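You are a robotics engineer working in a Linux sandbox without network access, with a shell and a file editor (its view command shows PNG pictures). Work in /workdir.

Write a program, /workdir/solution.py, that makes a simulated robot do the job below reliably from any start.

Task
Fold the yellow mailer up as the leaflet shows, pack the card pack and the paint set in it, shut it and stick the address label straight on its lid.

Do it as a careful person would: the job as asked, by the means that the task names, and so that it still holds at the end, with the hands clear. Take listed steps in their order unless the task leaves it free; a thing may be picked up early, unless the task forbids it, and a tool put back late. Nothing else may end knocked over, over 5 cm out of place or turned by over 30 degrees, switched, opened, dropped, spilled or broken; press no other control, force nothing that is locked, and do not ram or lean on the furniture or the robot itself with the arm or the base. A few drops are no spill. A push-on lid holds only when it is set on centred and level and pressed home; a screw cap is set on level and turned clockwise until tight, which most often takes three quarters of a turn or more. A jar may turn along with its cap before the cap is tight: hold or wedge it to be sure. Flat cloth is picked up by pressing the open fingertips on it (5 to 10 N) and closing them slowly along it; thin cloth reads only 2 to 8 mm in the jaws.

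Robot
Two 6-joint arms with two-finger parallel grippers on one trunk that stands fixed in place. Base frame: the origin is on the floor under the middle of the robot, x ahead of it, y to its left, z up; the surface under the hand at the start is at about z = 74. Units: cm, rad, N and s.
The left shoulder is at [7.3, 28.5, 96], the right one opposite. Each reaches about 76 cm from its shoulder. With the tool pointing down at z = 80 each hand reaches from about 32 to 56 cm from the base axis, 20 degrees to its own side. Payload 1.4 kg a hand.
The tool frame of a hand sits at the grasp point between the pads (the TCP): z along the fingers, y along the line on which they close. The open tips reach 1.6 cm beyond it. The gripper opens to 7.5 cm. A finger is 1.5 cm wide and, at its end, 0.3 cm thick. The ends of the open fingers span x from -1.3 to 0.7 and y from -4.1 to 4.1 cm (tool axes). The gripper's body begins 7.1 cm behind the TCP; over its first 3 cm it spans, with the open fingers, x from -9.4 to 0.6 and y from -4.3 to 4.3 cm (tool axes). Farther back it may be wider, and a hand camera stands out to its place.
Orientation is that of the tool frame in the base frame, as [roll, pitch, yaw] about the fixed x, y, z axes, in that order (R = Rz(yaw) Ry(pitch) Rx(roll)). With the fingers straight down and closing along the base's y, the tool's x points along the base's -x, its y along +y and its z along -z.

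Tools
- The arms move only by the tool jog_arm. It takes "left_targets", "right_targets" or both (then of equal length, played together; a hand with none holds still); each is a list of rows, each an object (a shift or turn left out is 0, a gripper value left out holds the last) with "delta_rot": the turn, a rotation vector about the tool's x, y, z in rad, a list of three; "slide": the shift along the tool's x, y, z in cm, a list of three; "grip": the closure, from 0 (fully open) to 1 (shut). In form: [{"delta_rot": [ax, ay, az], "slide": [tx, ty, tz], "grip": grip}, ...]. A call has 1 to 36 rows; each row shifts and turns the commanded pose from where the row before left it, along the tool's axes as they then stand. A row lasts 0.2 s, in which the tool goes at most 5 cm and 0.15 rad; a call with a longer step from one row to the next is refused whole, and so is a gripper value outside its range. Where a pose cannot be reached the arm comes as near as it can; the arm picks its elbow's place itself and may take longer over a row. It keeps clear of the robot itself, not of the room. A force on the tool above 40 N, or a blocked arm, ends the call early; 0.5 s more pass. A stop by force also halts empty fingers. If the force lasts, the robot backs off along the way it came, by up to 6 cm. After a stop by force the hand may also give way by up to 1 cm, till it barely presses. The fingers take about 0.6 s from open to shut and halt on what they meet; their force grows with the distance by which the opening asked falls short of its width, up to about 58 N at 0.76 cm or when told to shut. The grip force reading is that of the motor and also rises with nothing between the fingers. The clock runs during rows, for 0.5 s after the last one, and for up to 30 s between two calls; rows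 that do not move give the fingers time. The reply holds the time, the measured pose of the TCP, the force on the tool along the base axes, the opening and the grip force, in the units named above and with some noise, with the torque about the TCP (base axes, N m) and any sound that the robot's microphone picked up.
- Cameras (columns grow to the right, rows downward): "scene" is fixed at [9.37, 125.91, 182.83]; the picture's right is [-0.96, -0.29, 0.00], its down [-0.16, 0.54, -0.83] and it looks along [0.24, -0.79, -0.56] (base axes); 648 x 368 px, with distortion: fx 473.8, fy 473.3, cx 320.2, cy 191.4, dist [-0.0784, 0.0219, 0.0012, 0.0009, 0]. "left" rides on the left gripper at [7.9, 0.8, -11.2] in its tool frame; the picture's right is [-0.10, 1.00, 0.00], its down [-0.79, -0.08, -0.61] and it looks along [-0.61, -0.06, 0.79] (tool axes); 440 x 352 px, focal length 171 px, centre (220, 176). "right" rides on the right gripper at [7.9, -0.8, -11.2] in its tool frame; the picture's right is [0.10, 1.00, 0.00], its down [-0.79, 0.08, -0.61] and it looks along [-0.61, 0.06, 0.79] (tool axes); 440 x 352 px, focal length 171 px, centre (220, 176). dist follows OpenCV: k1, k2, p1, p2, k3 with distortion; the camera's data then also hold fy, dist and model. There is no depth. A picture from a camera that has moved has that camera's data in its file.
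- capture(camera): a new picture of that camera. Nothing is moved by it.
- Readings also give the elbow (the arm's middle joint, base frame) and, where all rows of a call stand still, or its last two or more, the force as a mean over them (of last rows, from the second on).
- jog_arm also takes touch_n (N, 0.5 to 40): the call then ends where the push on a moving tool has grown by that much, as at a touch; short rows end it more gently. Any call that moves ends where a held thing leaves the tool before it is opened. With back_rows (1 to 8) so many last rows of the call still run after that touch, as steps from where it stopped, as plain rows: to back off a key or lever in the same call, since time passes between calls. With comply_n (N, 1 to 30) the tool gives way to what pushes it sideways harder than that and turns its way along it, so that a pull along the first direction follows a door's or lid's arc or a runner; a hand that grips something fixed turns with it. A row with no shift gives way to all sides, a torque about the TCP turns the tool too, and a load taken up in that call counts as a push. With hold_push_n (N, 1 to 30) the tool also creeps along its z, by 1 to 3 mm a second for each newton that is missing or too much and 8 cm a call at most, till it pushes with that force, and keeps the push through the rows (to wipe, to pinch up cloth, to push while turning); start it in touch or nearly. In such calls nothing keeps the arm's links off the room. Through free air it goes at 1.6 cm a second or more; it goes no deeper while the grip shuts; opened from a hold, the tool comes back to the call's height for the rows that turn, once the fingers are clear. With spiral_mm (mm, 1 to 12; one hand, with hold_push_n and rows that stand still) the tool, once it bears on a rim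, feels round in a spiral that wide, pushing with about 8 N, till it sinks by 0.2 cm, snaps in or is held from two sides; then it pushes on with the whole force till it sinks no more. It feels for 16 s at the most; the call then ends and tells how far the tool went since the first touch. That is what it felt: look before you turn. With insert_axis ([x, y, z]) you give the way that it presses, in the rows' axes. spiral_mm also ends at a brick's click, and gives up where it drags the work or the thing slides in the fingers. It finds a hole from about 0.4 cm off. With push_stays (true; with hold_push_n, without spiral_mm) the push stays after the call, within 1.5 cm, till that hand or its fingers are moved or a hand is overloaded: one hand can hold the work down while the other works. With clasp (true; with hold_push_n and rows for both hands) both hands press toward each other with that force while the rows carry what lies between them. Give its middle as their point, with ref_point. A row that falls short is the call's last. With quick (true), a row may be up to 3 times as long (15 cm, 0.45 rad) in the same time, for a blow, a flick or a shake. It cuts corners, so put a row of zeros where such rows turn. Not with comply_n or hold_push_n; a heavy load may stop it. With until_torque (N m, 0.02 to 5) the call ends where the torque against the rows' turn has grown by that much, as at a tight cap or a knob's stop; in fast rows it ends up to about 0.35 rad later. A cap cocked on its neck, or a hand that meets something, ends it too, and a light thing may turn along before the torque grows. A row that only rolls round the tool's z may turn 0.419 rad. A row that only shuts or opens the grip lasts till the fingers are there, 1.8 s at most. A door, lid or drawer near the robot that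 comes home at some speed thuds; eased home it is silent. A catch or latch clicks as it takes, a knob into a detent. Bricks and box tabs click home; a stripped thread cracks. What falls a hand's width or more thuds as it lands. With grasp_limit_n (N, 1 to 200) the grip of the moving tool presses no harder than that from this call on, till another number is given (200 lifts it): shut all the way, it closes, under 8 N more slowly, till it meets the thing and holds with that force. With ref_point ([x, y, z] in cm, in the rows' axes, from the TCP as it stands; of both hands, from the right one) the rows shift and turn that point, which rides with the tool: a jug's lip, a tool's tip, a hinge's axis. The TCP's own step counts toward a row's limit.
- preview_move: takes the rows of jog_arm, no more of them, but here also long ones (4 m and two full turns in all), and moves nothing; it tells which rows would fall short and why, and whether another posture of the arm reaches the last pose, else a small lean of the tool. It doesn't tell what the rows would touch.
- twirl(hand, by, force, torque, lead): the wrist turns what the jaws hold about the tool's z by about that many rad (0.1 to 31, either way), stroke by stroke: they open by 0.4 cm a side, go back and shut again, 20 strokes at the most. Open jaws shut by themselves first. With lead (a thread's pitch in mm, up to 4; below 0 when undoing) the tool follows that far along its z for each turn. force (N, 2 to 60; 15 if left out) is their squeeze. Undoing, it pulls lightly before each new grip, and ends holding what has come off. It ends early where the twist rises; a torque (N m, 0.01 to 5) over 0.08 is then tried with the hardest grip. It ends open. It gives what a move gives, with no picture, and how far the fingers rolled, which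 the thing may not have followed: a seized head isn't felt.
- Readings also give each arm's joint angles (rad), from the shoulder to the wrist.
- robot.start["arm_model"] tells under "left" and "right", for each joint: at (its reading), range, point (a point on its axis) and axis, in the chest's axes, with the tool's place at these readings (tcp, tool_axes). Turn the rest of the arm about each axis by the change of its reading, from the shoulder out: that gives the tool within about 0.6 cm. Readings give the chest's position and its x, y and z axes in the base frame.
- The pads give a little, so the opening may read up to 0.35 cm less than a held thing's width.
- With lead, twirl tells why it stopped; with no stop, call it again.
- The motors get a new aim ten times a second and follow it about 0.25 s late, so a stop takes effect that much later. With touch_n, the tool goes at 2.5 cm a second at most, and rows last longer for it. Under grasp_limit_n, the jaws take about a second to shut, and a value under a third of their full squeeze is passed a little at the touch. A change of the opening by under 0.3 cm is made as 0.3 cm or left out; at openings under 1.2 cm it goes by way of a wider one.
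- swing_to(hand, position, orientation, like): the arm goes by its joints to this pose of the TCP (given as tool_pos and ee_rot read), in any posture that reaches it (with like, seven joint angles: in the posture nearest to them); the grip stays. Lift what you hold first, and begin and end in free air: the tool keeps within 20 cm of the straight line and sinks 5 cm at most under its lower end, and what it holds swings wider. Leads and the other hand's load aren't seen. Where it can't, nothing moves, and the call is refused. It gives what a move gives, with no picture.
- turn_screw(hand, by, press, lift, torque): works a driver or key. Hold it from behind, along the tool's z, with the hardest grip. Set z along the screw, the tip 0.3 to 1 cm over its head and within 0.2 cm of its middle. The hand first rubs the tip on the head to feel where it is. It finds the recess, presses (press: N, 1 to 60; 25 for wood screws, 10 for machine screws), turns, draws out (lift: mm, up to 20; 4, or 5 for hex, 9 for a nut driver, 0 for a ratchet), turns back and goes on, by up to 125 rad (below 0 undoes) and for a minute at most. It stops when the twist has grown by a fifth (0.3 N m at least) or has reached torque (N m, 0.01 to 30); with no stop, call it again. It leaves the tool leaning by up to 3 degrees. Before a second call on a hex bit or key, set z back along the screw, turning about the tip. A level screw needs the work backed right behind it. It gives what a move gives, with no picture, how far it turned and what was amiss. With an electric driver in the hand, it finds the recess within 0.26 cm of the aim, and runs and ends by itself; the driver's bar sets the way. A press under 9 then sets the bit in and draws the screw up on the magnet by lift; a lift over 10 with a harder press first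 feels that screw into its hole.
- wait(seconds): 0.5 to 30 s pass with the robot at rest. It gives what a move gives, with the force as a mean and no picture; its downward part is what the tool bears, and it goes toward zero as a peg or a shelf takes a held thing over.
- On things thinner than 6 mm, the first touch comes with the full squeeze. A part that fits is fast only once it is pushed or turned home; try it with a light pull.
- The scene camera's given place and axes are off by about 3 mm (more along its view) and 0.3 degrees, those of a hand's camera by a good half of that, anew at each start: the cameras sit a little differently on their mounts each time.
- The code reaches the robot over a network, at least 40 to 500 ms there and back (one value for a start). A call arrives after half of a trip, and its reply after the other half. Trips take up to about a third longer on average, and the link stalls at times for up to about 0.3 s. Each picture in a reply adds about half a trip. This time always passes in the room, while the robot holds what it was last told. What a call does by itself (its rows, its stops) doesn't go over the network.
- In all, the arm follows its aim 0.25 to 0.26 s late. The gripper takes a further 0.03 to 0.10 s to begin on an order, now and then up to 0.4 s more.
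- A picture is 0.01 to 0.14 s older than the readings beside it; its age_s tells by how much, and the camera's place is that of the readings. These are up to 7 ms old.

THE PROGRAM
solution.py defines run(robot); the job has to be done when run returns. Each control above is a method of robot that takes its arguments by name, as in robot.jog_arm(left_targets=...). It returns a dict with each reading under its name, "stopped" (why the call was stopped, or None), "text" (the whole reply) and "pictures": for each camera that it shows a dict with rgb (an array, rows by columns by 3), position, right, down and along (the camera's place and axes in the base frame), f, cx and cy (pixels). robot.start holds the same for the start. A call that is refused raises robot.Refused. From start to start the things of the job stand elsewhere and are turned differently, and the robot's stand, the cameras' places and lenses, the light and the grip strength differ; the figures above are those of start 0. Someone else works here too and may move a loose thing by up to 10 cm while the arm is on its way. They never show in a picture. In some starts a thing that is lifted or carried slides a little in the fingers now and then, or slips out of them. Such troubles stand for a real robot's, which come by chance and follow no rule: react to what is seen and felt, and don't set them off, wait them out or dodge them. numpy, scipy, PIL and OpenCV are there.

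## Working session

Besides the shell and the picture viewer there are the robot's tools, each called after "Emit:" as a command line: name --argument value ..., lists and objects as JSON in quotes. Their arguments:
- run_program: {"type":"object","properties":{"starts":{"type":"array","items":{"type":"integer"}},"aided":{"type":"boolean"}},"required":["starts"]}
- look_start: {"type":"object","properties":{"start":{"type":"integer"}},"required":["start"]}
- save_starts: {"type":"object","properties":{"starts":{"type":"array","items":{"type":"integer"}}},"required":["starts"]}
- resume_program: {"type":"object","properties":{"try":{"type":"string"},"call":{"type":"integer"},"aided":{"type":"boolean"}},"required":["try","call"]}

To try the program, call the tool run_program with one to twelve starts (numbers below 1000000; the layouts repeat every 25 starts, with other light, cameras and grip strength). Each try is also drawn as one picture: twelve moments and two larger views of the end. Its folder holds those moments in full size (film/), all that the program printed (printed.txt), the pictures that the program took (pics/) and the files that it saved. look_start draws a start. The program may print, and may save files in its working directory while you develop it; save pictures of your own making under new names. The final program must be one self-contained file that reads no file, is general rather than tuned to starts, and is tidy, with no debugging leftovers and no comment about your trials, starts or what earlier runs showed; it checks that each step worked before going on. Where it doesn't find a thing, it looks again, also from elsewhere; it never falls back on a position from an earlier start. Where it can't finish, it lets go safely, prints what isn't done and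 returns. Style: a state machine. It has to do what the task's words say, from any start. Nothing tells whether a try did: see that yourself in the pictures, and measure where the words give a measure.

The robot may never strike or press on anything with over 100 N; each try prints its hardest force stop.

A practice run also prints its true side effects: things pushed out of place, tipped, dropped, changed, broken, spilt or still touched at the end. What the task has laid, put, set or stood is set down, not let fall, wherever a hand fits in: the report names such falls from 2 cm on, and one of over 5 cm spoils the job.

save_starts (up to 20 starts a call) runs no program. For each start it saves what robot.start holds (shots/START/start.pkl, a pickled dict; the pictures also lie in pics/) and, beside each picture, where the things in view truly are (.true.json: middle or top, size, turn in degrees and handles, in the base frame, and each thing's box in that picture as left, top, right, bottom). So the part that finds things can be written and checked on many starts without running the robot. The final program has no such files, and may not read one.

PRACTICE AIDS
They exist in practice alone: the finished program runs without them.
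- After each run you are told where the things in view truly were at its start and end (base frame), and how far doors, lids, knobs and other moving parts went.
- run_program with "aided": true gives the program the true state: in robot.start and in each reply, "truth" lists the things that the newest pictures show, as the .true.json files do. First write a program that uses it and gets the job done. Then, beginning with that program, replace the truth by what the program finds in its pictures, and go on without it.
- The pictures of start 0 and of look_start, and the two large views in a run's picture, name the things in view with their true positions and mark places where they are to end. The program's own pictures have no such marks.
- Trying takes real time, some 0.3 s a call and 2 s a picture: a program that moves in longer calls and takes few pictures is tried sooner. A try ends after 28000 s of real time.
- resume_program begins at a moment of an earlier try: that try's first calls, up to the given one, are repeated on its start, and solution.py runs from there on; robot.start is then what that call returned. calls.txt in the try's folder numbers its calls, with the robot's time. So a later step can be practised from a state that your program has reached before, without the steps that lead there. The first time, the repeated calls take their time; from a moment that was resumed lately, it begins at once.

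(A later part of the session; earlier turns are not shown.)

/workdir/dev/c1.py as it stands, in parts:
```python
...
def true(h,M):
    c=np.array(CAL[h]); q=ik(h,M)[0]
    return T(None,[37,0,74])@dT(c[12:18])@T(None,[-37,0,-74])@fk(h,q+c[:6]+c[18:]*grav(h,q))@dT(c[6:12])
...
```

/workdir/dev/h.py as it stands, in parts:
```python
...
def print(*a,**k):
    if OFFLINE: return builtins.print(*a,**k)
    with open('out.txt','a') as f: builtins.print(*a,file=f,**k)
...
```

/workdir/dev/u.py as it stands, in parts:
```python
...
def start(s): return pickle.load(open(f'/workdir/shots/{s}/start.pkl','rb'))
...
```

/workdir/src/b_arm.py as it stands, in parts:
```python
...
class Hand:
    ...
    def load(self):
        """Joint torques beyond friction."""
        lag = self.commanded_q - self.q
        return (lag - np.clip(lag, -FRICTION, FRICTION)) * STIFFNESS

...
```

```bash
cd /workdir; cat src/g_job.py
```

```text
# ---------------------------------------------------------------- the job

RIGHT, LEFT = 1, -1
HANDLES = ['front', *product(('inner', 'back ear'), (RIGHT, LEFT))]
SIDE_PARTS = ('outer', 'rim', 'inner', 'front ear', 'back ear')


class Job(Labeller):
    """The states of the job. Each does nothing that is done already, and raises Trouble if it did not work."""

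    def angle(self, name):
        return self.mailer.angles[name]

    def hand_at(self, side):
        """The hand next to a side of the mailer."""
        return self.hands[-side]

    def park_both(self):
        for hand in sorted(self.hands.values(), key=lambda hand: -hand.pose[2, 3]):
            self.park(hand)

    # -- getting ready

    def find_mailer(self):
        self.park_both()
        views = [self.view(self.shoot(hand)) for hand in self.hands.values()] + [self.scene_view()]
        self.mailer = search(views, Mailer(np.eye(4)), list(product((30, 40, 50), (-15, -5, 5, 15))), range(0, 360, 20))
        shapes = apply(self.mailer.frames, CORNERS)
        expect(silhouette(views, self.mailer) > 0.3 * sum(view.total(view.clear, shapes) for view in views) + 500,
               'the flat mailer is not to be seen')

    def calibrate(self):
        """Picture the flat mailer from high up, map the table, then go on from lower down."""
        shots = [self.shoot(hand) for hand in self.hands.values()]
        for count, height, passes in ((3, 14, (True, False)), (7, 5, (True, False))):
            for hand in self.hands.values():
                self.tour(hand, count, height, shots)
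            shots += [self.shoot(hand) for hand in self.hands.values()]
            expect(self.fit_arms(shots, passes) > 0.8, 'the mailer moved while it was being measured')
            self.survey()
            self.park_both()

    def rehearse(self):
        """Plan the most cramped moves of the folding."""
        for side in (RIGHT, LEFT):
            for name in product(('back ear', 'inner'), [side]):
                self.plan_flip(name)
        creased = {'front': 70, **dict.fromkeys(product(('back ear', 'inner'), (RIGHT, LEFT)), 65)}
        self.mailer = self.mailer.but(creased)
        self.plan_hoist()
        for side in (RIGHT, LEFT):
            self.mailer = self.mailer.but({'front': 89, 'back': 89, ('outer', side): 50, ('inner', side): 43,
                                           ('front ear', side): 89, ('back ear', side): 89})
            self.plan_roll(self.hand_at(side), side)
        return True

    def place_mailer(self):
        """Drag the mailer to where the plan that wants room is possible."""
        plan, mailer = self.last_plan or (self.rehearse, self.mailer)
        places = list(self.work_places())
        goal = next((M for M in places if self.imagine(mailer.but({'place': M}), plan)), places[0])
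        for _ in range(8):
            shift, angle = distance(self.mailer.place, goal)
            if shift < 0.9 and angle < 0.05:
                return
            self.drag(self.slide_path(goal))
        raise Trouble('the mailer does not follow')

    def drag(self, path):
        """Pull the mailer along a path by the flap that serves best."""
        costs = {}
        for name in HANDLES:
            flat = self.angle(name) < FLIPPED - 4
            if name in self.locked and name != 'front' or flat and not self.imagine(self.mailer, self.plan_flip, name):
                continue
            way = self.imagine(self.mailer.but({name: FLIPPED}) if flat else self.mailer, self.plan_drag, name, path)
            if way:
                costs[name] = way.cost + 0.7 * flat
                if costs[name] < 3:
                    break
        expect(costs, 'no flap to drag the mailer by')
        name = min(costs, key=costs.get)
        self.loosen(name)
        way = self.plan_drag(name, path)
        self.pinch(name, way)
        self.lead(way.hand, way.settings[-1], press=1)
        self.relax(way.hand, [name], 1)
        self.let_go(way.hand)
        self.look()

    # -- folding

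    def loosen(self, name):
        """Get a flap's edge off the table."""
        if self.angle(name) < FLIPPED - 4:
            way = self.planned(self.plan_flip, name)
            self.arrive(way, OPEN)
            for _ in range(4):
                self.flip(name, way)
                self.look()
                if self.angle(name) >= FLIPPED - 4:
                    return
            raise Trouble('a flap does not come off the table')

    def crease(self, name):
        """Bend a flap well past upright, so that it stays half up."""
        if self.angle(name) < 50:
            self.loosen(name)
            goals = (120, 110, 100) if name == 'front' else (140, 132, 124, 116)
            way = self.planned(self.plan_pinch, name, self.hands.values(), ALONG[kind(name)][:2 + (name != 'front')],
                               [[{name: angle}] for angle in goals])
            self.pinch(name, way)
            self.lead(way.hand, way.settings[-1], press=5.5)
            self.relax(way.hand, [name], 3)
            self.let_go(way.hand)
            self.look()
            expect(self.angle(name) > 42, 'a flap has not taken its crease')

    def held(self, hand, plan, *arguments):
        """A way for one hand while the other holds the mailer: by its finished wall if it has one."""
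        if self.locked and not self.aboard:
            self.hold_wall(RIGHT)
            return self.planned(plan, *arguments)
        return self.steadied(hand, partial(plan, *arguments), 15 if self.aboard else 20)

    def push_up(self, name, side, angle, spot, wanted):
        """Sweep a flap round until it stays at the wanted angle, or nearly."""
        for _ in range(2):
            if self.angle(name) < wanted:
                self.sweep(name, self.held(self.hand_at(side), self.plan_sweep, name, self.hand_at(side), angle, spot))
                self.look()
        expect(self.angle(name) > wanted - 9, 'a flap does not stay up')

    def stand_front(self):
        self.push_up('front', RIGHT, 160, (-4, 4.8), 79)

    def fold_ears(self, side):
        self.push_up(('front ear', side), side, 148, (-0.4 * side, 4), 80)
        self.push_up(('back ear', side), side, 152, (0, 4), 82)

    def raise_side(self, side):
        hand, outer, inner = self.hand_at(side), ('outer', side), ('inner', side)
        if self.angle(outer) < 35:
            stories = [[{outer: 48, inner: angle - 48}, {outer: 96, inner: angle - 96}] for angle in (120, 108, 96)]
            way = self.held(hand, self.plan_pinch, inner, [hand], (0, 2 * side, -2 * side), stories, 2.4, side * vec(0, 12, 25, 35, 45))
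            self.pinch(inner, way)
            self.lead(hand, way.settings[-1])
            self.relax(hand, [outer, inner])
            self.let_go(hand)
            self.look()
            expect(self.angle(outer) >= 35, 'a side wall does not stay up')

    def plan_hoist(self):
        now = self.angle('back')
        goals = [angle for angle in (95, 87, 79, 71, 62, 54) if now + 35 < angle < now + 65 or now > 37 and angle == 95]
        return self.plan_pinch(('back ear', LEFT), [self.hand_at(LEFT)], (-1, 0), [[{'back': angle}] for angle in goals],
                               2.8, (0, 10, 20, 30, 40, 50))

    def raise_back(self):
        """One hand holds the front wall upright; the other hoists the back wall by its ear, and keeps hold."""
        hand, helper, ear = self.hand_at(LEFT), self.hand_at(RIGHT), ('back ear', LEFT)
        if hand.busy:
            self.lift_off(hand)
        brace = self.planned(self.plan_pinch, 'front', [helper], [-5], [[{'front': 89}]], 2.4, (-15, -25))
        self.pinch('front', brace)
        self.lead(helper, brace.settings[-1], press=3)
        self.lead(helper, [{}], press=10)
        for _ in range(6):
            way = self.planned(self.plan_hoist)
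            self.pinch(ear, way)
            if way.settings[-1][0]['back'] > 90:
                break
            self.lead(hand, way.settings[-1], press=3)
            self.relax(hand, ['back', ear], 2)
            self.let_go(hand)
            self.look()
        else:
            raise Trouble('the back wall does not come up')
        self.lead(hand, [{}], press=4)
        self.relax(helper, ['front'], 2)
        self.let_go(helper)
        self.park(helper)
        self.lead(hand, way.settings[-1], press=4)
        self.lead(hand, [{'back': 97}], press=9)
        self.mailer = self.mailer.but({'back': 90})

    def roll_side(self, side):
        """Roll a side wall over its ears and click its tabs home; the other hand holds the back wall or the other side."""
        hand, helper = self.hand_at(side), self.hand_at(-side)
        if side == RIGHT:
            self.lead(helper, [{'back': 88}], press=9)
        else:
            self.hold_wall(RIGHT)
        self.roll(side, self.planned(self.plan_roll, hand, side))
        if side == RIGHT:
            self.jaws(hand, 1.5)
            self.lead(helper, [{'back': 97}], press=9)
        self.seat(hand, side)
        parts = ['front', 'back', *product(SIDE_PARTS, [side])]
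        self.locked.update(parts)
        self.mailer = self.mailer.but(dict.fromkeys(parts, 90))
        self.let_go(helper)
        self.clasp_wall(side)
        if side == LEFT:
            self.let_go(hand)
        self.look()

    def clasp_wall(self, side):
        hand = self.hand_at(side)
        self.move(hand, Target(self.over_wall(side, 1, 1, 3.5), 1.8), loose=True)
        self.move(hand, pressing(self.over_wall(side, 0.9, 1, 3.5), 0, -5 * Z), loose=True)
        hand.busy = True

    def hold_wall(self, side):
        if not self.hand_at(side).busy:
            self.arrive(Way(self.hand_at(side), [[self.over_wall(side, 1, 1, 9)]], None, 0), 3)
            self.move(self.hand_at(side), self.over_wall(side, 1, 1, 8), self.over_wall(side, 1, 1, 3.5), speed=1)
            self.clasp_wall(side)

    # -- packing, shutting and labelling

    def in_box(self, name, M):
        return np.all(np.abs(apply(inv(self.mailer.place) @ M, solid(SIZES[name]))[:, :2]) < (9.2, 6.4))

    def pack(self, name):
        self.note(name, self.seek(name, self.things.get(name)))
        if not self.in_box(name, self.things[name]):
            way = self.planned(self.plan_pack, name)
            self.pick(name, way)
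            self.stow(name, way.hand, way.settings[1])
            self.look()
            self.note(name, self.seek(name, self.berth(name)))
            expect(self.in_box(name, self.things[name]), 'the %s is not in the box' % name)
        self.aboard[name] = inv(self.mailer.place) @ self.things.pop(name)
        del self.obstacles[name]

    def fold_wing(self, side):
        self.push_up(('wing', side), side, 156, (side, 4), 86)
        if self.hand_at(-side).busy:
            self.lift_off(self.hand_at(-side))

    def fold_tuck(self):
        if self.angle('tuck') < 45:
            self.crease_tuck(self.planned(self.plan_tuck))
            self.look()
            expect(self.angle('tuck') > 40, 'the tuck flap has not taken its crease')

    def shut_lid(self):
        self.shut(self.planned(self.plan_shut))
        self.park_both()
        self.look()
        expect(self.angle('lid') > 82, 'the lid does not stay shut')
        self.locked.update(NAMES)
        self.mailer = self.seen = self.mailer.but({'lid': 90, 'tuck': 90})

    def stick_label(self):
        self.note('label', self.seek('label', self.things.get('label')))
        if not self.on_lid(self.things['label']):
            way = self.planned(self.plan_peel)
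            self.peel(way)
            self.lay(way)
            self.look()
            self.note('label', self.seek('label', self.label_spot()))
            expect(self.on_lid(self.things['label']), 'the label is not on the lid')
        self.aboard['label'] = inv(self.mailer.place) @ self.things.pop('label')

    def on_lid(self, M):
        return distance(M, self.label_spot())[0] < 5

    def press_label(self):
        self.rub(self.planned(self.plan_rub))
        self.park_both()
        self.look()
        expect(self.on_lid(self.seek('label', self.mailer.place @ self.aboard['label'])), 'the label has come off')

    # -- after trouble

    def free_hands(self):
        """Put back what is carried, let go of the mailer and park."""
        for hand, (name, _, source) in list(self.carried.items()):
            if name != 'label' and hand.opening > 3:
                with suppress(Trouble):
                    self.travel(hand, shifted(source, 3.5 * Z))
                    self.set_down(hand, source)
            if hand in self.carried:
                self.hand_over(hand)
        for hand in sorted(self.hands.values(), key=lambda hand: hand.busy is not None):
            M, hand.busy = hand.pose, None
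            if M[2, 3] < TABLE + 19:
                opening = min(hand.opening + 1.5, OPEN)
                with suppress(Trouble):
                    self.move(hand, Target(M, hand.opening), Target(M, opening), loose=True, grasp_limit_n=200)
                    self.move(hand, back_off(M, 4), shifted(back_off(M, 5), 4 * Z), speed=1.2, loose=True)
        self.park_both()

    def recover(self):
        self.free_hands()
        if self.board is not None:
            self.unsure = np.maximum(self.unsure, 14)
            self.look()


# Each state: what it does, to what, and the state to go back to after trouble.
State = namedtuple('State', 'action arguments back')
STATES = {
    'find the mailer': State(Job.find_mailer, [], None),
    'calibrate the arms': State(Job.calibrate, [], 'find the mailer'),
    'place the mailer': State(Job.place_mailer, [], None),
    'crease the front wall': State(Job.crease, ['front'], None),
    'crease the right back ear': State(Job.crease, [('back ear', RIGHT)], None),
    'crease the left back ear': State(Job.crease, [('back ear', LEFT)], None),
    'crease the right inner wall': State(Job.crease, [('inner', RIGHT)], None),
    'crease the left inner wall': State(Job.crease, [('inner', LEFT)], None),
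    'stand the front wall up': State(Job.stand_front, [], None),
    'fold the right ears in': State(Job.fold_ears, [RIGHT], None),
    'raise the right wall': State(Job.raise_side, [RIGHT], None),
    'raise the back wall': State(Job.raise_back, [], None),
    'roll the right wall over': State(Job.roll_side, [RIGHT], 'raise the back wall'),
    'fold the left ears in': State(Job.fold_ears, [LEFT], None),
    'raise the left wall': State(Job.raise_side, [LEFT], None),
    'roll the left wall over': State(Job.roll_side, [LEFT], None),
    'pack the card pack': State(Job.pack, ['card pack'], None),
    'pack the paint set': State(Job.pack, ['paint set'], None),
    'fold the right wing': State(Job.fold_wing, [RIGHT], None),
    'fold the left wing': State(Job.fold_wing, [LEFT], None),
    'fold the tuck flap': State(Job.fold_tuck, [], None),
    'shut the lid': State(Job.shut_lid, [], None),
    'stick the label on': State(Job.stick_label, [], None),
    'press the label down': State(Job.press_label, [], None)}
TRIES = 5


def work(job, state):
    """Run the machine from a state on. Gives the states that are left undone."""
    order, failures, trouble = list(STATES), Counter(), None
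    while state:
        action, arguments, back = STATES[state]
        try:
            if trouble:
                job.recover()
                if isinstance(trouble, NoRoom):
                    job.place_mailer()
                trouble = None
            action(job, *arguments)
            state = dict(zip(order, order[1:])).get(state)
        except (Trouble, job.robot.Refused) as error:
            print('Could not %s: %s.' % (state, error))
            failures[state] += 1
            if failures[state] >= TRIES:
                return order[order.index(state):]
            trouble, state = error, back or state
    return []


def run(robot):
    job = Job(robot)
    undone = work(job, next(iter(STATES)))
    if undone:
        with suppress(Trouble, robot.Refused):
            job.free_hands()
        print('Not done: %s.' % ', '.join(undone))
    else:
        print('The mailer is folded, packed, shut and labelled.')
```

```bash
cd /workdir; cat dev/h.py; echo -------; cat dev/hj.py; echo ------; cat dev/off.py; echo -----; cat dev/offrun.py; echo -----; cat dev/vl.py; echo ----; cat dev/lg; cat dev/ed.py
```

```text
# ======================= dev harness
import builtins, os, pickle, sys, types
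np.set_printoptions(precision=2, suppress=True, linewidth=170)
CAL={1: [-0.00926, -0.00993, 0.01169, -0.03934, -0.02908, 0.07549, -0.00068, 0.00033, -0.00071, 0.08975, 0.12275, -0.22972, 0.0025, -0.01045, 0.00102, -0.48844, 0.34111, 0.36686, 0.0, 0.00123, -0.00084, 0.00912, 0.01441, 0.0054], -1: [-0.00312, -0.00151, 0.01235, 0.01452, -0.00227, -0.01853, -0.00055, -0.00209, -0.00033, 0.10462, 0.05762, 0.2576, -0.00373, -0.02199, 0.00616, 0.95048, 0.142, 0.32079, 0.0, 0.00088, -0.00039, 0.00841, 0.0115, 0.00685]}
OFFLINE='/runs/' not in os.getcwd()
START=0 if OFFLINE else int(os.getcwd().split('start')[-1]); VAR=START//25
def print(*a,**k):
    if OFFLINE: return builtins.print(*a,**k)
    with open('out.txt','a') as f: builtins.print(*a,file=f,**k)
TN={'front wall':'front','back wall':'back','lid':'lid','tuck flap':'tuck'}
for _s,_w in((1,'right'),(-1,'left')):
    for _a,_b in(('front ear','front ear'),('back ear','back ear'),('lid wing','wing'),('outer wall','outer'),('wall top','rim'),('inner wall','inner')): TN[_w+' '+_a]=(_b,_s)
def short(n): return n[:2] if isinstance(n,str) else 'LR'[n[1]>0]+''.join(w[0] for w in n[0].split())
def show_angles(A): return ' '.join('%s=%.0f'%(short(n),v) for n,v in A.items() if abs(v)>1.4)
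class Spy:
    "counts calls, keeps the newest truth, logs"
    def __init__(s,robot,n=0):
        s.robot=robot; s.n=n; s.start=robot.start; s.Refused=robot.Refused; s.truth={}; s.job=None; s.fresh={}; s.time=0; s.note(robot.start)
    def note(s,r):
        s.last=r; s.time=r.get('time',s.time); s.fresh={t['name']:t for t in r.get('truth',[])}; s.truth.update(s.fresh)
    def __getattr__(s,name):
        f=getattr(s.robot,name)
        def g(**k):
            r=f(**k); s.n+=1; s.note(r)
            for l in r['text'].split('\n'):
                if any(w in l for w in ('lick','sound','thud','heard')): print('  SOUND #%d'%s.n,l[:150],[k for k in r if 'sound' in k or 'hear' in k])
            return r
        return g
    def angles(s,fresh=False): return {TN[n[14:]]:t['now'] for n,t in (s.fresh if fresh else s.truth).items() if 'now' in t and n[14:] in TN}
    def mailer(s):
        t=s.truth['yellow mailer']; m=Mailer(flat_pose(*t['centre'][:2],t['yaw']),s.angles())
        P=[(TN[n[14:]],u['centre']) for n,u in s.fresh.items() if 'now' in u]
        if len(P)>3 and t['tilt']<2:
            c=lambda n:np.r_[(PANELS[n][3].min(0)+PANELS[n][3].max(0))/2,.15]
            L=np.array([apply(inv(m.place)@m.frames[NAMES.index(n)],c(n)) for n,_ in P])[:,:2]; W=np.array([p for _,p in P])[:,:2]
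            L=L-L.mean(0); W=W-W.mean(0); yaw=np.degrees(np.arctan2((L[:,0]*W[:,1]-L[:,1]*W[:,0]).sum(),(L*W).sum()))
            m=m.but({'place':flat_pose(*t['centre'][:2],t['yaw']+np.clip(wrap(yaw-t['yaw']),-.5,.5))})
        return m
_play=Arms.play
VERBOSE=True; OBS=True
def _logged(self,paths,**o):
    stop=_play(self,paths,**o); sp=self.robot; r=sp.last
    if VERBOSE or stop:
        B=self.mailer.place if self.mailer else np.eye(4); out='#%d %.0fs'%(sp.n,sp.time)
        for h in paths:
            M=h.pose; W=paths[h][-1].pose
            out+=' %s %s miss %s %.1f° F %s o%.2f'%(h.name[0],apply(inv(B)@M,(0,0,TIP)).round(1),(B[:3,:3].T@(apply(M,(0,0,TIP))-apply(W,(0,0,TIP)))).round(2),np.degrees(distance(M,W)[1]),(B[:3,:3].T@r[h.name+'_wrist_force']).round(),h.opening)
            d=distance(h.commanded,h.read)
            if d[0]>3: out+=' lag%.1f/%.2f'%d
        extra=[l for l in r['text'].split('\n') if not l.startswith(('left','right','chest','time','truth','stopped')) or 'short' in l]
        A=sp.angles(True); old=getattr(self,'_shown',{}); ch={n:v for n,v in A.items() if abs(v-old.get(n,0))>1.5}; self._shown={**old,**ch}
        out+=' '+' '.join('%s=%.0f'%(short(n),v) for n,v in ch.items())
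        t=sp.fresh.get('yellow mailer')
        if t:
            D=inv(B)@flat_pose(*t['centre'][:2],t['yaw'],t['centre'][2]-.15)
            if np.linalg.norm(D[:3,3])>.25 or abs(yaw_of(D))>1.1 or t['tilt']>1: out+=' |box %.1f %.1f %.1f %.0f° t%.0f'%(*D[:3,3],yaw_of(D),t['tilt'])
        print(' '.join(out.split()).replace(' miss ',' m').replace('. ',' ').replace('.]',']').replace('[ ','['),(stop or '')[:75])
    return stop
Arms.play=_logged
def _register():
    m=types.ModuleType('sol'); sys.modules['sol']=m
    for k,v in list(globals().items()):
        if isinstance(v,type) and v.__module__ in(__name__,'sol'): v.__module__='sol'; setattr(m,k,v)
def checkpoint(job,tag=''):
    if OFFLINE: return
    _register(); sp=job.robot; job.robot=None; pickle.dump((job,sp.truth),open('ck_%d.pkl'%sp.n,'wb')); job.robot=sp
    print('== CK %d %s t=%.0f'%(sp.n,tag,sp.time),show_angles(sp.angles()))
def restore(robot,run,n):
    _register(); job,tr=pickle.load(open('/workdir/runs/%s/ck_%d.pkl'%(run,n),'rb')); job.robot=Spy(robot,n); job.robot.truth={**tr,**job.robot.truth}; return job
def next_variant():
    "successive runs take successive entries of dev/queue"
    q=open('/workdir/dev/queue').read().split(); open('/workdir/dev/queue','w').write(' '.join(q[1:])); print('VARIANT',q[0]); return q[0]

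_jaws=Arms.jaws
def _lj(self,hand,o,**k):
    _jaws(self,hand,o,**k); sp=self.robot; r=sp.last
    if OFFLINE: return
    A=sp.angles(True); old=getattr(self,'_shown',{}); ch={n:v for n,v in A.items() if abs(v-old.get(n,0))>1.5}; self._shown={**old,**ch}
    s_=-hand.side; o_,m_,i_=(A.get((n,s_),np.nan) for n in('outer','rim','inner')); tab=' tab %.2f %.2f '%(9.32+6.12*cosd(o_)+.67*cosd(o_+m_)+6.19*cosd(o_+m_+i_),.15+6.12*sind(o_)+.67*sind(o_+m_)+6.19*sind(o_+m_+i_)-.15*abs(cosd(o_+m_+i_)))
    print(tab+'#%d jaws %.2f>%.2f grip %.0f Fz %.0f'%(sp.n,o,hand.opening,r[hand.name+'_finger_force'],r[hand.name+'_wrist_force'][2]),' '.join('%s=%.0f'%(short(n),v) for n,v in ch.items()),(r['stopped'] or '')[:70])
Arms.jaws=_lj
-------

class Job(Labeller):
    def look(self,hand=None,*a,**k):
        sp=self.robot
        if OFFLINE: return
        cam=hand.name if hand else 'scene'
        if cam!='scene' and BOTH: sp.capture(camera='scene')
        r=sp.capture(camera=cam)
        self.mailer=sp.mailer(); self.goods=goods_of(sp.truth)
        save_shot(self,cam,r)
def goods_of(T): return {n:flat_pose(*T[n]['centre'][:2],T[n]['yaw'],T[n]['centre'][2]-.9) for n in GOODS}
def save_shot(job,cam,r):
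    sp=job.robot
    pickle.dump(dict(cam=cam,pic=r['pictures'][cam],truth=dict(sp.truth),fresh=list(sp.fresh),hands={s:(h.q,h.opening,h.load,h.read) for s,h in job.hands.items()}),open('shot_%03d.pkl'%sp.n,'wb'))
def fresh_job(robot):
    job=Job(Spy(robot)); sp=job.robot
    for s,h in job.hands.items(): h.errors=np.array(CAL[s]); h.rebase()
    if OFFLINE: sp.truth.update(TRUTH)
    job.mailer=sp.mailer(); T=sp.truth; job.goods=goods_of(T)
    L=flat_pose(*T['address label']['centre'][:2],T['address label']['yaw'])
    job.obstacles['feeder']=block(L@pose(None,(0,2.6,0)),(12,14.4,7.5))
    a,b=T['card pack'],T['paint set']
    job.obstacles['goods']=block(flat_pose(*((vec(*a['centre'])+b['centre'])/2)[:2],a['yaw']-3.5),(13,21,2.9))
    return job
def run(robot):
    try: main(robot)
    except Trouble as e: print('TROUBLE',e)

_choose=Folder.choose
QUIET=False; BOTH=True
def eases(self,w,touching,partner):
    P=np.array([k[0] for k in w.keys]); o=self.other(w.hand); p=o.balls() if partner is None and o.busy else partner
    return np.minimum(w.hand.room(P),self.clearance(w.hand,P,np.array([k[1] for k in w.keys]),np.array([k[2].frames for k in w.keys]),touching,p)),p
def _ch(self,ways,touching,what,partner=None):
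    if QUIET: return _choose(self,ways,touching,what,partner)
    try: w=_choose(self,ways,touching,what,partner)
    except Trouble:
        w=max(ways,key=lambda w:eases(self,w,touching,partner)[0].min()); e,p=eases(self,w,touching,partner); j=int(np.argmin(e)); print('  best',e.round(1),w.hand.name,desc(w.settings),why(self,w.hand,*w.keys[j],touching,p)); raise
    e,p=eases(self,w,touching,partner); j=int(np.argmin(e))
    print(' >',what,w.hand.name,desc(w.settings),'cost %.1f'%w.cost,'k%d'%j,why(self,w.hand,*w.keys[j],touching,p)); return w
def why(self,hand,M,o,m,touching,partner):
    q,mg=inverse(hand.side,M); q=q-hand.errors[:6]; r=np.minimum(q-LIMITS[:,0],LIMITS[:,1]-q); out=[(20*(r.min()-.06),'j%d'%(r.argmin()+1)),(2*mg-1.2,'reach')]
    C=arm_balls(hand.side,M,o); F=FINGERS
    for n,ob in self.obstacles.items():
        g=outside(ob,C)-RADII
        if n in touching: g[:F]=99
        out.append((g.min(),'%s/%s'%(n,ball(g.argmin()))))
    g=panel_gaps(m.frames,C)-RADII; g[np.array([n in touching for n in NAMES])|('table' in touching)&(m.frames[:,2,2]>.995),:F]=99; a,b=np.unravel_index(g.argmin(),g.shape); out.append((g.min(),'%s/%s'%(short(NAMES[a]),ball(b))))
    if partner is not None: out.append(((cdist(C,partner.reshape(-1,3))-RADII[:,None]-np.resize(RADII,partner.size//3)).min()-1,'other'))
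    return ' '.join('%s:%.1f'%(n,v) for v,n in sorted(out)[:2])
def ball(i):
    F=2*len(FINGER)
    return 'finger%d'%(i%len(FINGER)) if i<F else 'body' if i<F+10 else 'cam' if i<F+14 else 'link%d'%(i-F-14)
def desc(s):
    if isinstance(s,np.ndarray) and s.shape==(4,4) and abs(s[2,2])>.5: return 'xy %.1f %.1f yaw %.0f tilt %.0f'%(s[0,3],s[1,3],yaw_of(s),np.degrees(np.arccos(abs(s[2,2]))))
    if isinstance(s,np.ndarray) and s.shape==(4,4): return 'at %.1f %.1f slant %.0f f%d'%(s[0,3],s[1,3],np.degrees(np.arctan2(-s[0,2],-s[1,2])),np.sign(np.cross(Z,s[:3,2])@s[:3,0]))
    if isinstance(s,np.ndarray) and s.shape==(3,3): return 'yaw %.0f tilt %.0f'%(yaw_of(s),np.degrees(np.arccos(abs(s[2,2]))))
    if isinstance(s,float): return '%.3g'%s
    if isinstance(s,dict): return ' '.join('%s=%.0f'%(short(n),v) for n,v in s.items() if n!='place')
    if isinstance(s,(tuple,list)): return '('+', '.join(desc(x) for x in s)+')'
    return str(s)
Folder.choose=_ch
------
import sys,os,pickle,json
os.environ['OPENBLAS_NUM_THREADS']='1'
def load(*files):
    g={'__name__':'solmod'}; exec(compile(''.join(open('/workdir/'+f).read() for f in files),'sol','exec'),g); return g
class Refused(Exception): pass
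class Fake:
    Refused=Refused
    def __init__(s,g,st=1):
        s.g=g; s.start={k:v for k,v in pickle.load(open(f'/workdir/shots/{st}/start.pkl','rb')).items()}; s.r=dict(s.start); s.r['stopped']=None; s.r['text']=''; s.r.pop('truth',None); [d.update({h+k:[0,0,0] for h in('left','right') for k in('_wrist_force','_ft_torque')}) for d in(s.r,s.start)]
    def jog_arm(s,**k):
        g=s.g; Ro=g['Rotation']; r=s.r=dict(s.r); n=0
        for h in('left','right'):
            M=g['pose'](Ro.from_euler('xyz',r[h+'_ee_rot']).as_matrix(),r[h+'_tool_pos'])
            for row in k.get(h+'_targets',[]):
                M=M@g['twist'](row.get('delta_rot',[0]*3)+row.get('slide',[0]*3)); s.m=5.3 if k.get('grasp_limit_n')==30 else getattr(s,'m',.3) if row['grip']>.3 else .3; r[h+'_opening']=max(s.m,7.5*(1-row['grip'])); n=max(n,len(k[h+'_targets']))
            r[h+'_ee_rot']=Ro.from_matrix(M[:3,:3]).as_euler('xyz'); r[h+'_tool_pos']=M[:3,3]
        r['time']+=.2*n+.8; return r
    def wait(s,seconds): s.r['time']+=seconds; return s.r
def truth(s):
    T={}
    for c in ['scene','left','right']:
        for t in json.load(open(f'/workdir/shots/{s}/pics/000_{c}.true.json'))['things']: T[t['name']]=t
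    return T
-----
from off import *
import time
g=load(*sys.argv[1:]); st=int(os.environ.get('ST',1)); g['TRUTH']=truth(st); g['VAR']=int(os.environ.get('VAR',0)); t=time.time(); g['run'](Fake(g,st)); print('cpu',time.time()-t)
-----
import glob,time
from off import *
g=load('src/a_geo.py','src/b_arm.py','src/c_see.py','src/c_spot.py','src/d_fold.py','src/e_pack.py','src/f_label.py','dev/h.py'); globals().update({k:v for k,v in g.items() if not k.startswith('__')})
def shots(run): return [dict(pickle.load(open(f,'rb')),n=int(f[-7:-4])) for f in sorted(glob.glob('/workdir/runs/%s/shot_*.pkl'%run))]
def true_mailer(d):
    sp=Spy.__new__(Spy); sp.truth=d['truth']; sp.fresh={n:d['truth'][n] for n in d['fresh']}; return sp.mailer()
def draw(view,mailer,s=2,col=(255,0,0),im=None):
    if im is None: im=cv2.resize(view.picture['rgb'],None,fx=s,fy=s,interpolation=cv2.INTER_CUBIC)
    e=edges_in(view,[mailer],slice(None))
    for p in e.pixels[0][e.length[0]>0]:
        if abs(p).max()<2000: cv2.circle(im,tuple(((p+.5)*s*8-4).round().astype(int).tolist()),6,col,-1,cv2.LINE_AA,3)
    return im
def sheet(ims,c,out='/workdir/v/a.png'):
    h,w=max(i.shape[0] for i in ims),max(i.shape[1] for i in ims); ims=[np.pad(i,((0,h-i.shape[0]),(0,w-i.shape[1]),(0,0))) for i in ims]; ims+=[0*ims[0]]*(-len(ims)%c)
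    cv2.imwrite(out,np.vstack([np.hstack(ims[i:i+c]) for i in range(0,len(ims),c)])[:,:,::-1])
def mount_of(start,side): h=Hand(side,start); return inv(h.read)@camera_of(start['pictures'][h.name])
def hand_view(d,start,errors):
    side=1 if d['cam']=='left' else -1; m=mount_of(start,side); q=inverse(side,camera_of(d['pic'])@inv(m))[0]; e=errors[side]
    return View(d['pic'],true_pose(side,q,e)@twist(e[6:12])@m),side,q
----
#!/bin/bash
# lg run [from-pattern]
sed -n "/${2:-.}/,\$p" /workdir/runs/$1/out.txt | grep -v '^#.* o[0-9.]* $' | grep -v '^== CK.*XX' | cut -c1-150
def sub(f,*pairs):
    f='/workdir/'+f; s=open(f).read()
    for a,b in pairs:
        assert s.count(a)==1,(f,a,s.count(a)); s=s.replace(a,b)
    open(f,'w').write(s)
def cut(f,a,b,new=''):
    f='/workdir/'+f; s=open(f).read(); i=s.index(a); j=s.index(b,i) if b else len(s); open(f,'w').write(s[:i]+new+s[j:])
```

```bash
cd /workdir; cat dev/x5.py; echo ------; cat dev/t3.py; echo -----; cat dev/t2.py; python3 - <<'E'
import pickle,json
s=pickle.load(open('shots/1/start.pkl','rb')); print(s.keys()); print(s['pictures']['left'].keys(), s['pictures']['scene'].keys())
for t in json.load(open('shots/1/pics/000_scene.true.json'))['things'][:30]: print(t)
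E
```

```text
def done(job,h,tag):
    job.look(h); print(' =>',tag,show_angles(job.mailer.angles),job.mailer.place[:2,3],round(yaw_of(job.mailer.place))); checkpoint(job,tag)
def s_flip(job,hs,n,A,need):
    f=job.plan_flip(n,hs,A); job.arrive(f,OPEN)
    for k in range(6):
        if job.mailer.angles[n]>need: break
        job.flip(n,f); job.look(f.hand); print(' flip',job.mailer.angles[n])
        if OFFLINE: job.mailer=job.mailer.but({n:21})
    checkpoint(job,'flipped')
def s_carry(job,hs,*p):
    w=job.plan_pinch('front',hs,[-4.5,4.5],[[{'place':flat_pose(*p)},{'front':a}] for a in (120,110,100)]); job.pinch('front',w); h=w.hand
    job.lead(h,w.settings[-1][:1],press=1); job.lead(h,w.settings[-1][1:],press=6); job.relax(h,['front'],3); job.let_go(h); done(job,h,'carried')
def s_pre(job,h,n,A,need):
    s_flip(job,[h],n,A,15)
    if job.mailer.angles[n]>need: return
    w=job.plan_pinch(n,[h],A,[[{n:a}] for a in (140,132,124,116)]); job.pinch(n,w)
    job.lead(h,w.settings[-1],press=5); job.relax(h,[n],3); job.let_go(h); done(job,h,'led')
def held(job,h,plan): return plan() if job.mailer.angles['outer',h.side]>80 else job.steadied(h,plan)
def sweeps(s): return [('front',160,(-4*s,4.8),76),(('front ear',s),148,(-.4*s,4),80),(('back ear',s),152,(0,4),82)]
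def s_sweeps(job,h,s):
    for n,a,spot,need in sweeps(s):
        for k in range(2):
            if job.mailer.angles[n]<need: job.sweep(n,held(job,h,lambda:job.plan_sweep(n,h,a,spot))); done(job,h,'swept')
def s_nudge(job,h,s):
    job.sweep('front',held(job,h,lambda:job.plan_sweep('front',h,97,(-4*s,4.8)))); done(job,h,'nudged')
def s_lift(job,h,s):
    o,i=('outer',s),('inner',s)
    w=held(job,h,lambda:job.plan_pinch(i,[h],[0,2*s,-2*s],[[{o:48,i:t-48},{o:96,i:t-96}] for t in (120,108,96)],slants=[s*a for a in (0,12,25,35,45)])); job.pinch(i,w)
    job.lead(h,w.settings[-1]); job.relax(h,[o,i]); job.let_go(h); done(job,h,'lifted')
def p_hoist(job,h,s):
    e=('back ear',s); b0=job.mailer.angles['back']
    return job.plan_pinch(e,[h],[s,0],[[{'back':b}] for b in (95,87,79,71,62,54) if b0+35<b<b0+65 or b0>37 and b==95],depth=2.8,slants=[-s*a for a in (0,10,20,30,40,50)])
def s_brace(job,h,s):
    w=job.plan_pinch('front',[h],[-5*s],[[{'front':89}]],slants=[-s*a for a in (15,25)]); job.pinch('front',w); job.lead(h,w.settings[-1],press=3); job.lead(h,[{}],press=10); checkpoint(job,'braced')
def s_hoist(job,h,s):
    e=('back ear',s); o=job.other(h)
    for k in range(5):
        w=p_hoist(job,h,s); job.pinch(e,w)
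        if w.settings[-1][0]['back']>90: break
        job.lead(h,w.settings[-1],press=3); job.relax(h,['back',e],2); job.let_go(h); done(job,h,'hoisted')
    job.lead(h,[{}],press=4); job.relax(o,['front'],2); job.let_go(o); job.park(o)
    job.lead(h,w.settings[-1],press=4); job.lead(h,[{'back':97}],press=9); job.mailer=job.mailer.but({'back':90}); checkpoint(job,'back up')
def s_roll(job,h,s):
    o=job.other(h)
    if s>0: job.lead(o,[{'back':88}],press=9)
    job.roll(s,job.plan_roll(h,s)); done(job,h,'squeezed')
def s_seat(job,h,s):
    o=job.other(h)
    if s>0: job.jaws(h,1.5); job.lead(o,[{'back':97}],press=9)
    if not OFFLINE: job.seat(h,s)
    if OFFLINE: job.mailer=job.mailer.but({(p,s):90 for p in ('outer','rim','inner','front ear','back ear')}); job.move(h,Target(job.over_wall(s,1.6),1.6))
    job.let_go(o)
    job.move(h,Target(job.over_wall(s,1,1,3.5),1.8),loose=True); job.move(h,pressing(job.over_wall(s,.9,1,3.5),0,-5*Z),loose=True)
    done(job,h,'rolled')
def s_pack(job,n):
    for k in range(4):
        try: w=job.plan_pack(n); job.pick(n,w); job.stow(n,w.hand,w.settings[1]); break
        except Trouble as e:
            print('trouble',e); h=w.hand; h.cargo=np.zeros((0,4)); job.move(h,Target(shifted(h.target.pose,3*Z),OPEN)); job.park(h); job.look(h)
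    done(job,w.hand,'packed')
    print(n,apply(inv(job.mailer.place),job.goods[n][:3,3]),wrap(yaw_of(inv(job.mailer.place)@job.goods[n]),180))
def s_wing(job,h,s):
    job.floor=[(3.2,y,CARD+1.8) for y in (-1,-2.8)]; n=('wing',s)
    for k in range(2):
        if job.mailer.angles[n]<87: job.sweep(n,job.steadied(h,lambda:job.plan_sweep(n,h,156,(s,4)),15)); done(job,h,'wing')
    job.lift_off(job.other(h))
def s_tuck(job): w=job.plan_tuck(); job.crease_tuck(w); done(job,w.hand,'tuck')
def s_shut(job): w=job.plan_shut(); job.shut(w); job.wait(2); done(job,w.hand,'shut')
PLAN=[eval('lambda j,L,R:'+c) for c in """s_flip(j,[L,R],'front',[-4.5,4.5,-7,7],20);s_carry(j,[L,R],39,0,-90)
s_pre(j,R,('back ear',1),[0,1,-1],50);s_pre(j,L,('back ear',-1),[0,1,-1],50);s_pre(j,R,('inner',1),[0,2,-2],55);s_pre(j,L,('inner',-1),[0,2,-2],55)
s_sweeps(j,R,1);s_lift(j,R,1);j.lift_off(L);s_brace(j,R,1);s_hoist(j,L,-1)
s_roll(j,R,1);s_seat(j,R,1);s_sweeps(j,L,-1);s_lift(j,L,-1);s_roll(j,L,-1);s_seat(j,L,-1);j.let_go(L);done(j,L,'box')
s_pack(j,'card pack');s_pack(j,'paint set');s_wing(j,R,1);s_wing(j,L,-1);s_tuck(j);s_shut(j)""".replace('\n',';').split(';')]
PLANS={0:PLAN,1:PLAN}
FROM=('063_start1',504,24)
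def main(robot):
    job=restore(robot,*FROM[:2]) if FROM and not OFFLINE else fresh_job(robot); job.clicks=0; L,R=job.hands[1],job.hands[-1]
    job.goods=goods_of(job.robot.truth)
    for h in (L,R):
        if not hasattr(h,'checks'): h.cargo=np.zeros((0,4)); h.rebase()
    if OFFLINE and FROM[2]>18: job.mailer=Mailer(flat_pose(40.4,-1.1,-92),{n:90 for n in NAMES if n not in('base','lid','tuck') and n[0]!='wing'}).but({('wing',1):92,('wing',-1):92,'tuck':64} if FROM[2]>23 else {})
    for f in PLANS[VAR][FROM[2] if FROM and (not OFFLINE or FROM[2]>18) else 0:]: f(job,L,R)
------
from vl import *
S=pickle.load(open('/workdir/runs/068_start1/start.pkl','rb')); P,E=pickle.load(open('cal68.pkl','rb'))[1]; G=P@inv(true_mailer(shots('068_start1')[0]).place)
exec(os.environ.get('SET',''),g)
rng=np.random.default_rng(int(os.environ.get('SEED',0))); ims=[]; errs=[]; t0=time.time(); N=0; NB=0; FITS=[]
D=[(r,d) for r,k in (('036',1),('041',1),('060',1),('063',1),('064',1),('067',4)) for d in shots(r+'_start1')[::k] if d['cam']!='scene']
for r,d in D:
    side=1 if d['cam']=='left' else -1; q,o,load,_=d['hands'][side]; T=true_mailer(d); T=T.but({'place':G@T.place})
    v=View(d['pic'],camera_pose(side,q,E[side],mount_of(S,side),load if np.abs(load).max()>.3 else 0),(.003,.07))
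    sp=np.array([.1 if n=='base' or n[0]=='rim' else 10 if abs(T.angles[n])>4 else 3 for n in NAMES])
    if T.angles['rim',1]>60: sp[[NAMES.index(n) for n in ('front','back',('outer',1),('inner',1),('front ear',1),('back ear',1))]]=1.5
    if T.angles['rim',-1]>60: sp[[NAMES.index(n) for n in (('outer',-1),('inner',-1),('front ear',-1),('back ear',-1))]]=1.5
    m0=Mailer(T.place@flat_pose(*rng.normal(0,.7,2),rng.normal(0,2),0),{n:T.angles[n]+rng.normal(0,.8*s)*(s>3.5) for n,s in zip(NAMES,sp)})
    m,fit=track([v],m0,sp); Dp=inv(T.place)@m.place; N+=1
    e=edges_in(v,[T],slice(None)); L=e.length[0]*v.at(v.clear,e.pixels[0]); fresh=[TN[n[14:]] for n in d['fresh'] if n[14:] in TN]
    bad=' '.join('%s%s %.0f>%.0f(%.0f)'%(short(n),'' if n in fresh else '?',m0.angles[n],m.angles[n],T.angles[n]) for i,n in enumerate(NAMES) if abs(m.angles[n]-T.angles[n])>5 and L[OWNER==i].sum()>40)
    NB+=bad.count('>'); FITS.append(fit); errs.append([*Dp[:2,3],yaw_of(Dp)]); flag=np.abs(Dp[:2,3]).max()>.35 or abs(yaw_of(Dp))>1.5 or bad 
    if flag:
        if not os.environ.get('Q'): print(r,d['n'],'fit %.2f'%fit,Dp[:2,3].round(1),round(yaw_of(Dp),1),bad)
        im=draw(v,m,1.3,(255,0,0),draw(v,T,1.3,(0,80,255)))[::-1,::-1][110:].copy(); cv2.putText(im,'%s:%d'%(r,d['n']),(3,14),0,.5,(255,255,255)); ims.append(im)
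print(os.environ.get('SET'),'flag',len(ims),'big',(np.abs(np.array(errs)*(1,1,.25)).max(1)>.5).sum(),'ang',NB,'fit',np.quantile(FITS,(.05,.5)),N,'looks',(time.time()-t0)/N,'median',np.median(errs,0),np.median(np.abs(errs),0)); sheet(ims[:15],3)
-----
from vl import *
out={}
for st in (1,25,28,37,40,42,48):
    run='068_start%d'%st; D=shots(run); S=pickle.load(open('/workdir/runs/%s/start.pkl'%run,'rb')); E={1:USUAL_ERRORS,-1:USUAL_ERRORS}; T=true_mailer(D[0])
    m=search([View(p,camera_of(p)) for p in S['pictures'].values()],Mailer(np.eye(4)),list(product((30,40,50),(-15,-5,5,15))),range(0,360,20))
    H=[d for d in D if d['cam']!='scene']; t=time.time()
    for rough in (True,False):
        Sg=[]
        for d in H:
            v,side,q=hand_view(d,S,E); Sg.append(sighting(side,q,mount_of(S,side),v,m,rough))
        bad=[i for i,s in enumerate(Sg) if s is None]; Sg=[s for s in Sg if s]; P,E,res=fit_errors(Sg,m.place,E); m=Mailer(P)
    print(st,'%.0fs'%(time.time()-t),'place',(P[:2,3]-T.place[:2,3]).round(1),round(wrap(yaw_of(P)-yaw_of(T.place)),1),'bad',bad,'res',res.round(1))
    tips=[]
    for s in Sg:
        A=P@s.camera@inv(twist(E[s.side][6:12])@s.mount); B=true_pose(s.side,s.q,E[s.side]); tips.append(apply(A,TIP*Z)-apply(B,TIP*Z))
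    print('   tip rms',np.sqrt((np.array(tips)**2).mean(0)))
    for s in (1,-1): print('   ',np.degrees(E[s][:9]).round(1),E[s][9:12],(E[s][18:]*1000).round(1))
    # half/half
    Es=[fit_errors(Sg[k::2],P,E) for k in (0,1)]; dd=[]
    for s in Sg:
        a,b=[apply(inv(p)@true_pose(s.side,s.q,e[s.side]),TIP*Z) for p,e,_ in Es]; dd.append(a-b)
    print('   half-half',np.sqrt((np.array(dd)**2).mean(0))); out[st]=(P,E)
pickle.dump(out,open('cal68.pkl','wb'))
dict_keys(['stopped', 'text', 'time', 'left_tool_pos', 'left_ee_rot', 'left_wrist_force', 'left_ft_torque', 'left_opening', 'left_finger_force', 'left_joint angles', 'left_elbow', 'right_tool_pos', 'right_ee_rot', 'right_wrist_force', 'right_ft_torque', 'right_opening', 'right_finger_force', 'right_joint angles', 'right_elbow', 'chest position', 'chest axes', 'pictures', 'arm_model'])
dict_keys(['position', 'right', 'down', 'along', 'f', 'cx', 'cy', 'age_s', 'rgb']) dict_keys(['position', 'right', 'down', 'along', 'f', 'cx', 'cy', 'fy', 'dist', 'model', 'age_s', 'rgb'])
{'name': 'yellow mailer', 'centre': [36.7, 1.4, 74.1], 'size': [18.6, 11.8, 0.3], 'yaw': -88.0, 'tilt': 0, 'foot_top_z': [74.0, 74.3], 'box': [311, 200, 369, 257]}
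{'name': 'card pack', 'centre': [44.5, -31.8, 76.0], 'size': [9.0, 5.6, 1.8], 'yaw': -172.0, 'tilt': 0, 'foot_top_z': [75.1, 76.9], 'box': [334, 120, 364, 136]}
{'name': 'yellow mailer inside', 'top': [37.1, 1.4, 74.3], 'size': [14.2, 9.1], 'yaw': -88.0}
{'name': 'paint set', 'centre': [45.1, -41.8, 76.0], 'size': [8.8, 5.0, 1.8], 'yaw': -179.0, 'tilt': 0, 'foot_top_z': [75.1, 76.9], 'box': [342, 101, 369, 119]}
{'name': 'address label', 'centre': [42.7, 30.3, 81.5], 'size': [7.0, 9.0, 0.0], 'yaw': -73.0, 'tilt': 0, 'foot_top_z': [81.4, 81.6], 'box': [260, 288, 301, 320]}
{'name': 'yellow mailer left front ear', 'centre': [27.6, 12.8, 74.1], 'handles': [[27.9, 14.9, 74.1]], 'moves': 'turns', 'axis': [1.0, 0.03, 0.0], 'pivot': [27.5, 10.2, 74.1], 'now': -0.0, 'shut_open': [90.0, 0.0], 'box': [349, 257, 373, 280]}
{'name': 'yellow mailer left outer wall', 'centre': [36.4, 13.8, 74.1], 'moves': 'turns', 'axis': [1.0, 0.03, 0.0], 'pivot': [36.5, 10.8, 74.1], 'now': -0.0, 'shut_open': [90.0, 0.0], 'box': [303, 245, 352, 278]}
{'name': 'yellow mailer left wall top', 'centre': [36.3, 17.2, 74.1], 'moves': 'turns', 'axis': [1.0, 0.03, 0.0], 'pivot': [36.3, 16.9, 74.1], 'now': 0.0, 'shut_open': [90.0, 0.0], 'box': [304, 265, 344, 280]}
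{'name': 'yellow mailer front wall', 'centre': [27.8, 1.2, 74.1], 'moves': 'turns', 'axis': [-0.03, 1.0, 0.0], 'pivot': [30.8, 1.3, 74.1], 'now': 0.0, 'shut_open': [90.0, 0.0], 'box': [352, 202, 388, 263]}
{'name': 'yellow mailer left inner wall', 'centre': [36.2, 20.5, 74.1], 'handles': [[36.1, 22.8, 74.1]], 'moves': 'turns', 'axis': [1.0, 0.03, 0.0], 'pivot': [36.3, 17.5, 74.1], 'now': 0.0, 'shut_open': [90.0, 0.0], 'box': [298, 267, 344, 301]}
{'name': 'yellow mailer left back ear', 'centre': [45.2, 13.3, 74.1], 'handles': [[44.8, 15.3, 74.1]], 'moves': 'turns', 'axis': [1.0, 0.03, 0.0], 'pivot': [45.5, 10.7, 74.1], 'now': 0.0, 'shut_open': [90.0, 0.0], 'box': [289, 238, 310, 261]}
{'name': 'yellow mailer back wall', 'centre': [45.7, 1.7, 74.1], 'moves': 'turns', 'axis': [0.03, -1.0, 0.0], 'pivot': [42.6, 1.6, 74.1], 'now': -0.0, 'shut_open': [90.0, 0.0], 'box': [291, 187, 323, 244]}
{'name': 'yellow mailer right inner wall', 'centre': [37.2, -17.7, 74.1], 'handles': [[37.3, -19.9, 74.1]], 'moves': 'turns', 'axis': [-1.0, -0.03, 0.0], 'pivot': [37.2, -14.7, 74.1], 'now': 0.0, 'shut_open': [90.0, 0.0]}
{'name': 'yellow mailer right wall top', 'centre': [37.1, -14.3, 74.1], 'moves': 'turns', 'axis': [-1.0, -0.03, 0.0], 'pivot': [37.1, -14.0, 74.1], 'now': 0.0, 'shut_open': [90.0, 0.0]}
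{'name': 'yellow mailer right front ear', 'centre': [28.2, -10.4, 74.1], 'handles': [[28.7, -12.5, 74.1]], 'moves': 'turns', 'axis': [-1.0, -0.03, 0.0], 'pivot': [27.9, -7.8, 74.1], 'now': -0.0, 'shut_open': [90.0, 0.0], 'box': [369, 199, 388, 207]}
{'name': 'yellow mailer right outer wall', 'centre': [37.1, -11.0, 74.1], 'moves': 'turns', 'axis': [-1.0, -0.03, 0.0], 'pivot': [37.0, -7.9, 74.1], 'now': -0.0, 'shut_open': [90.0, 0.0]}
```

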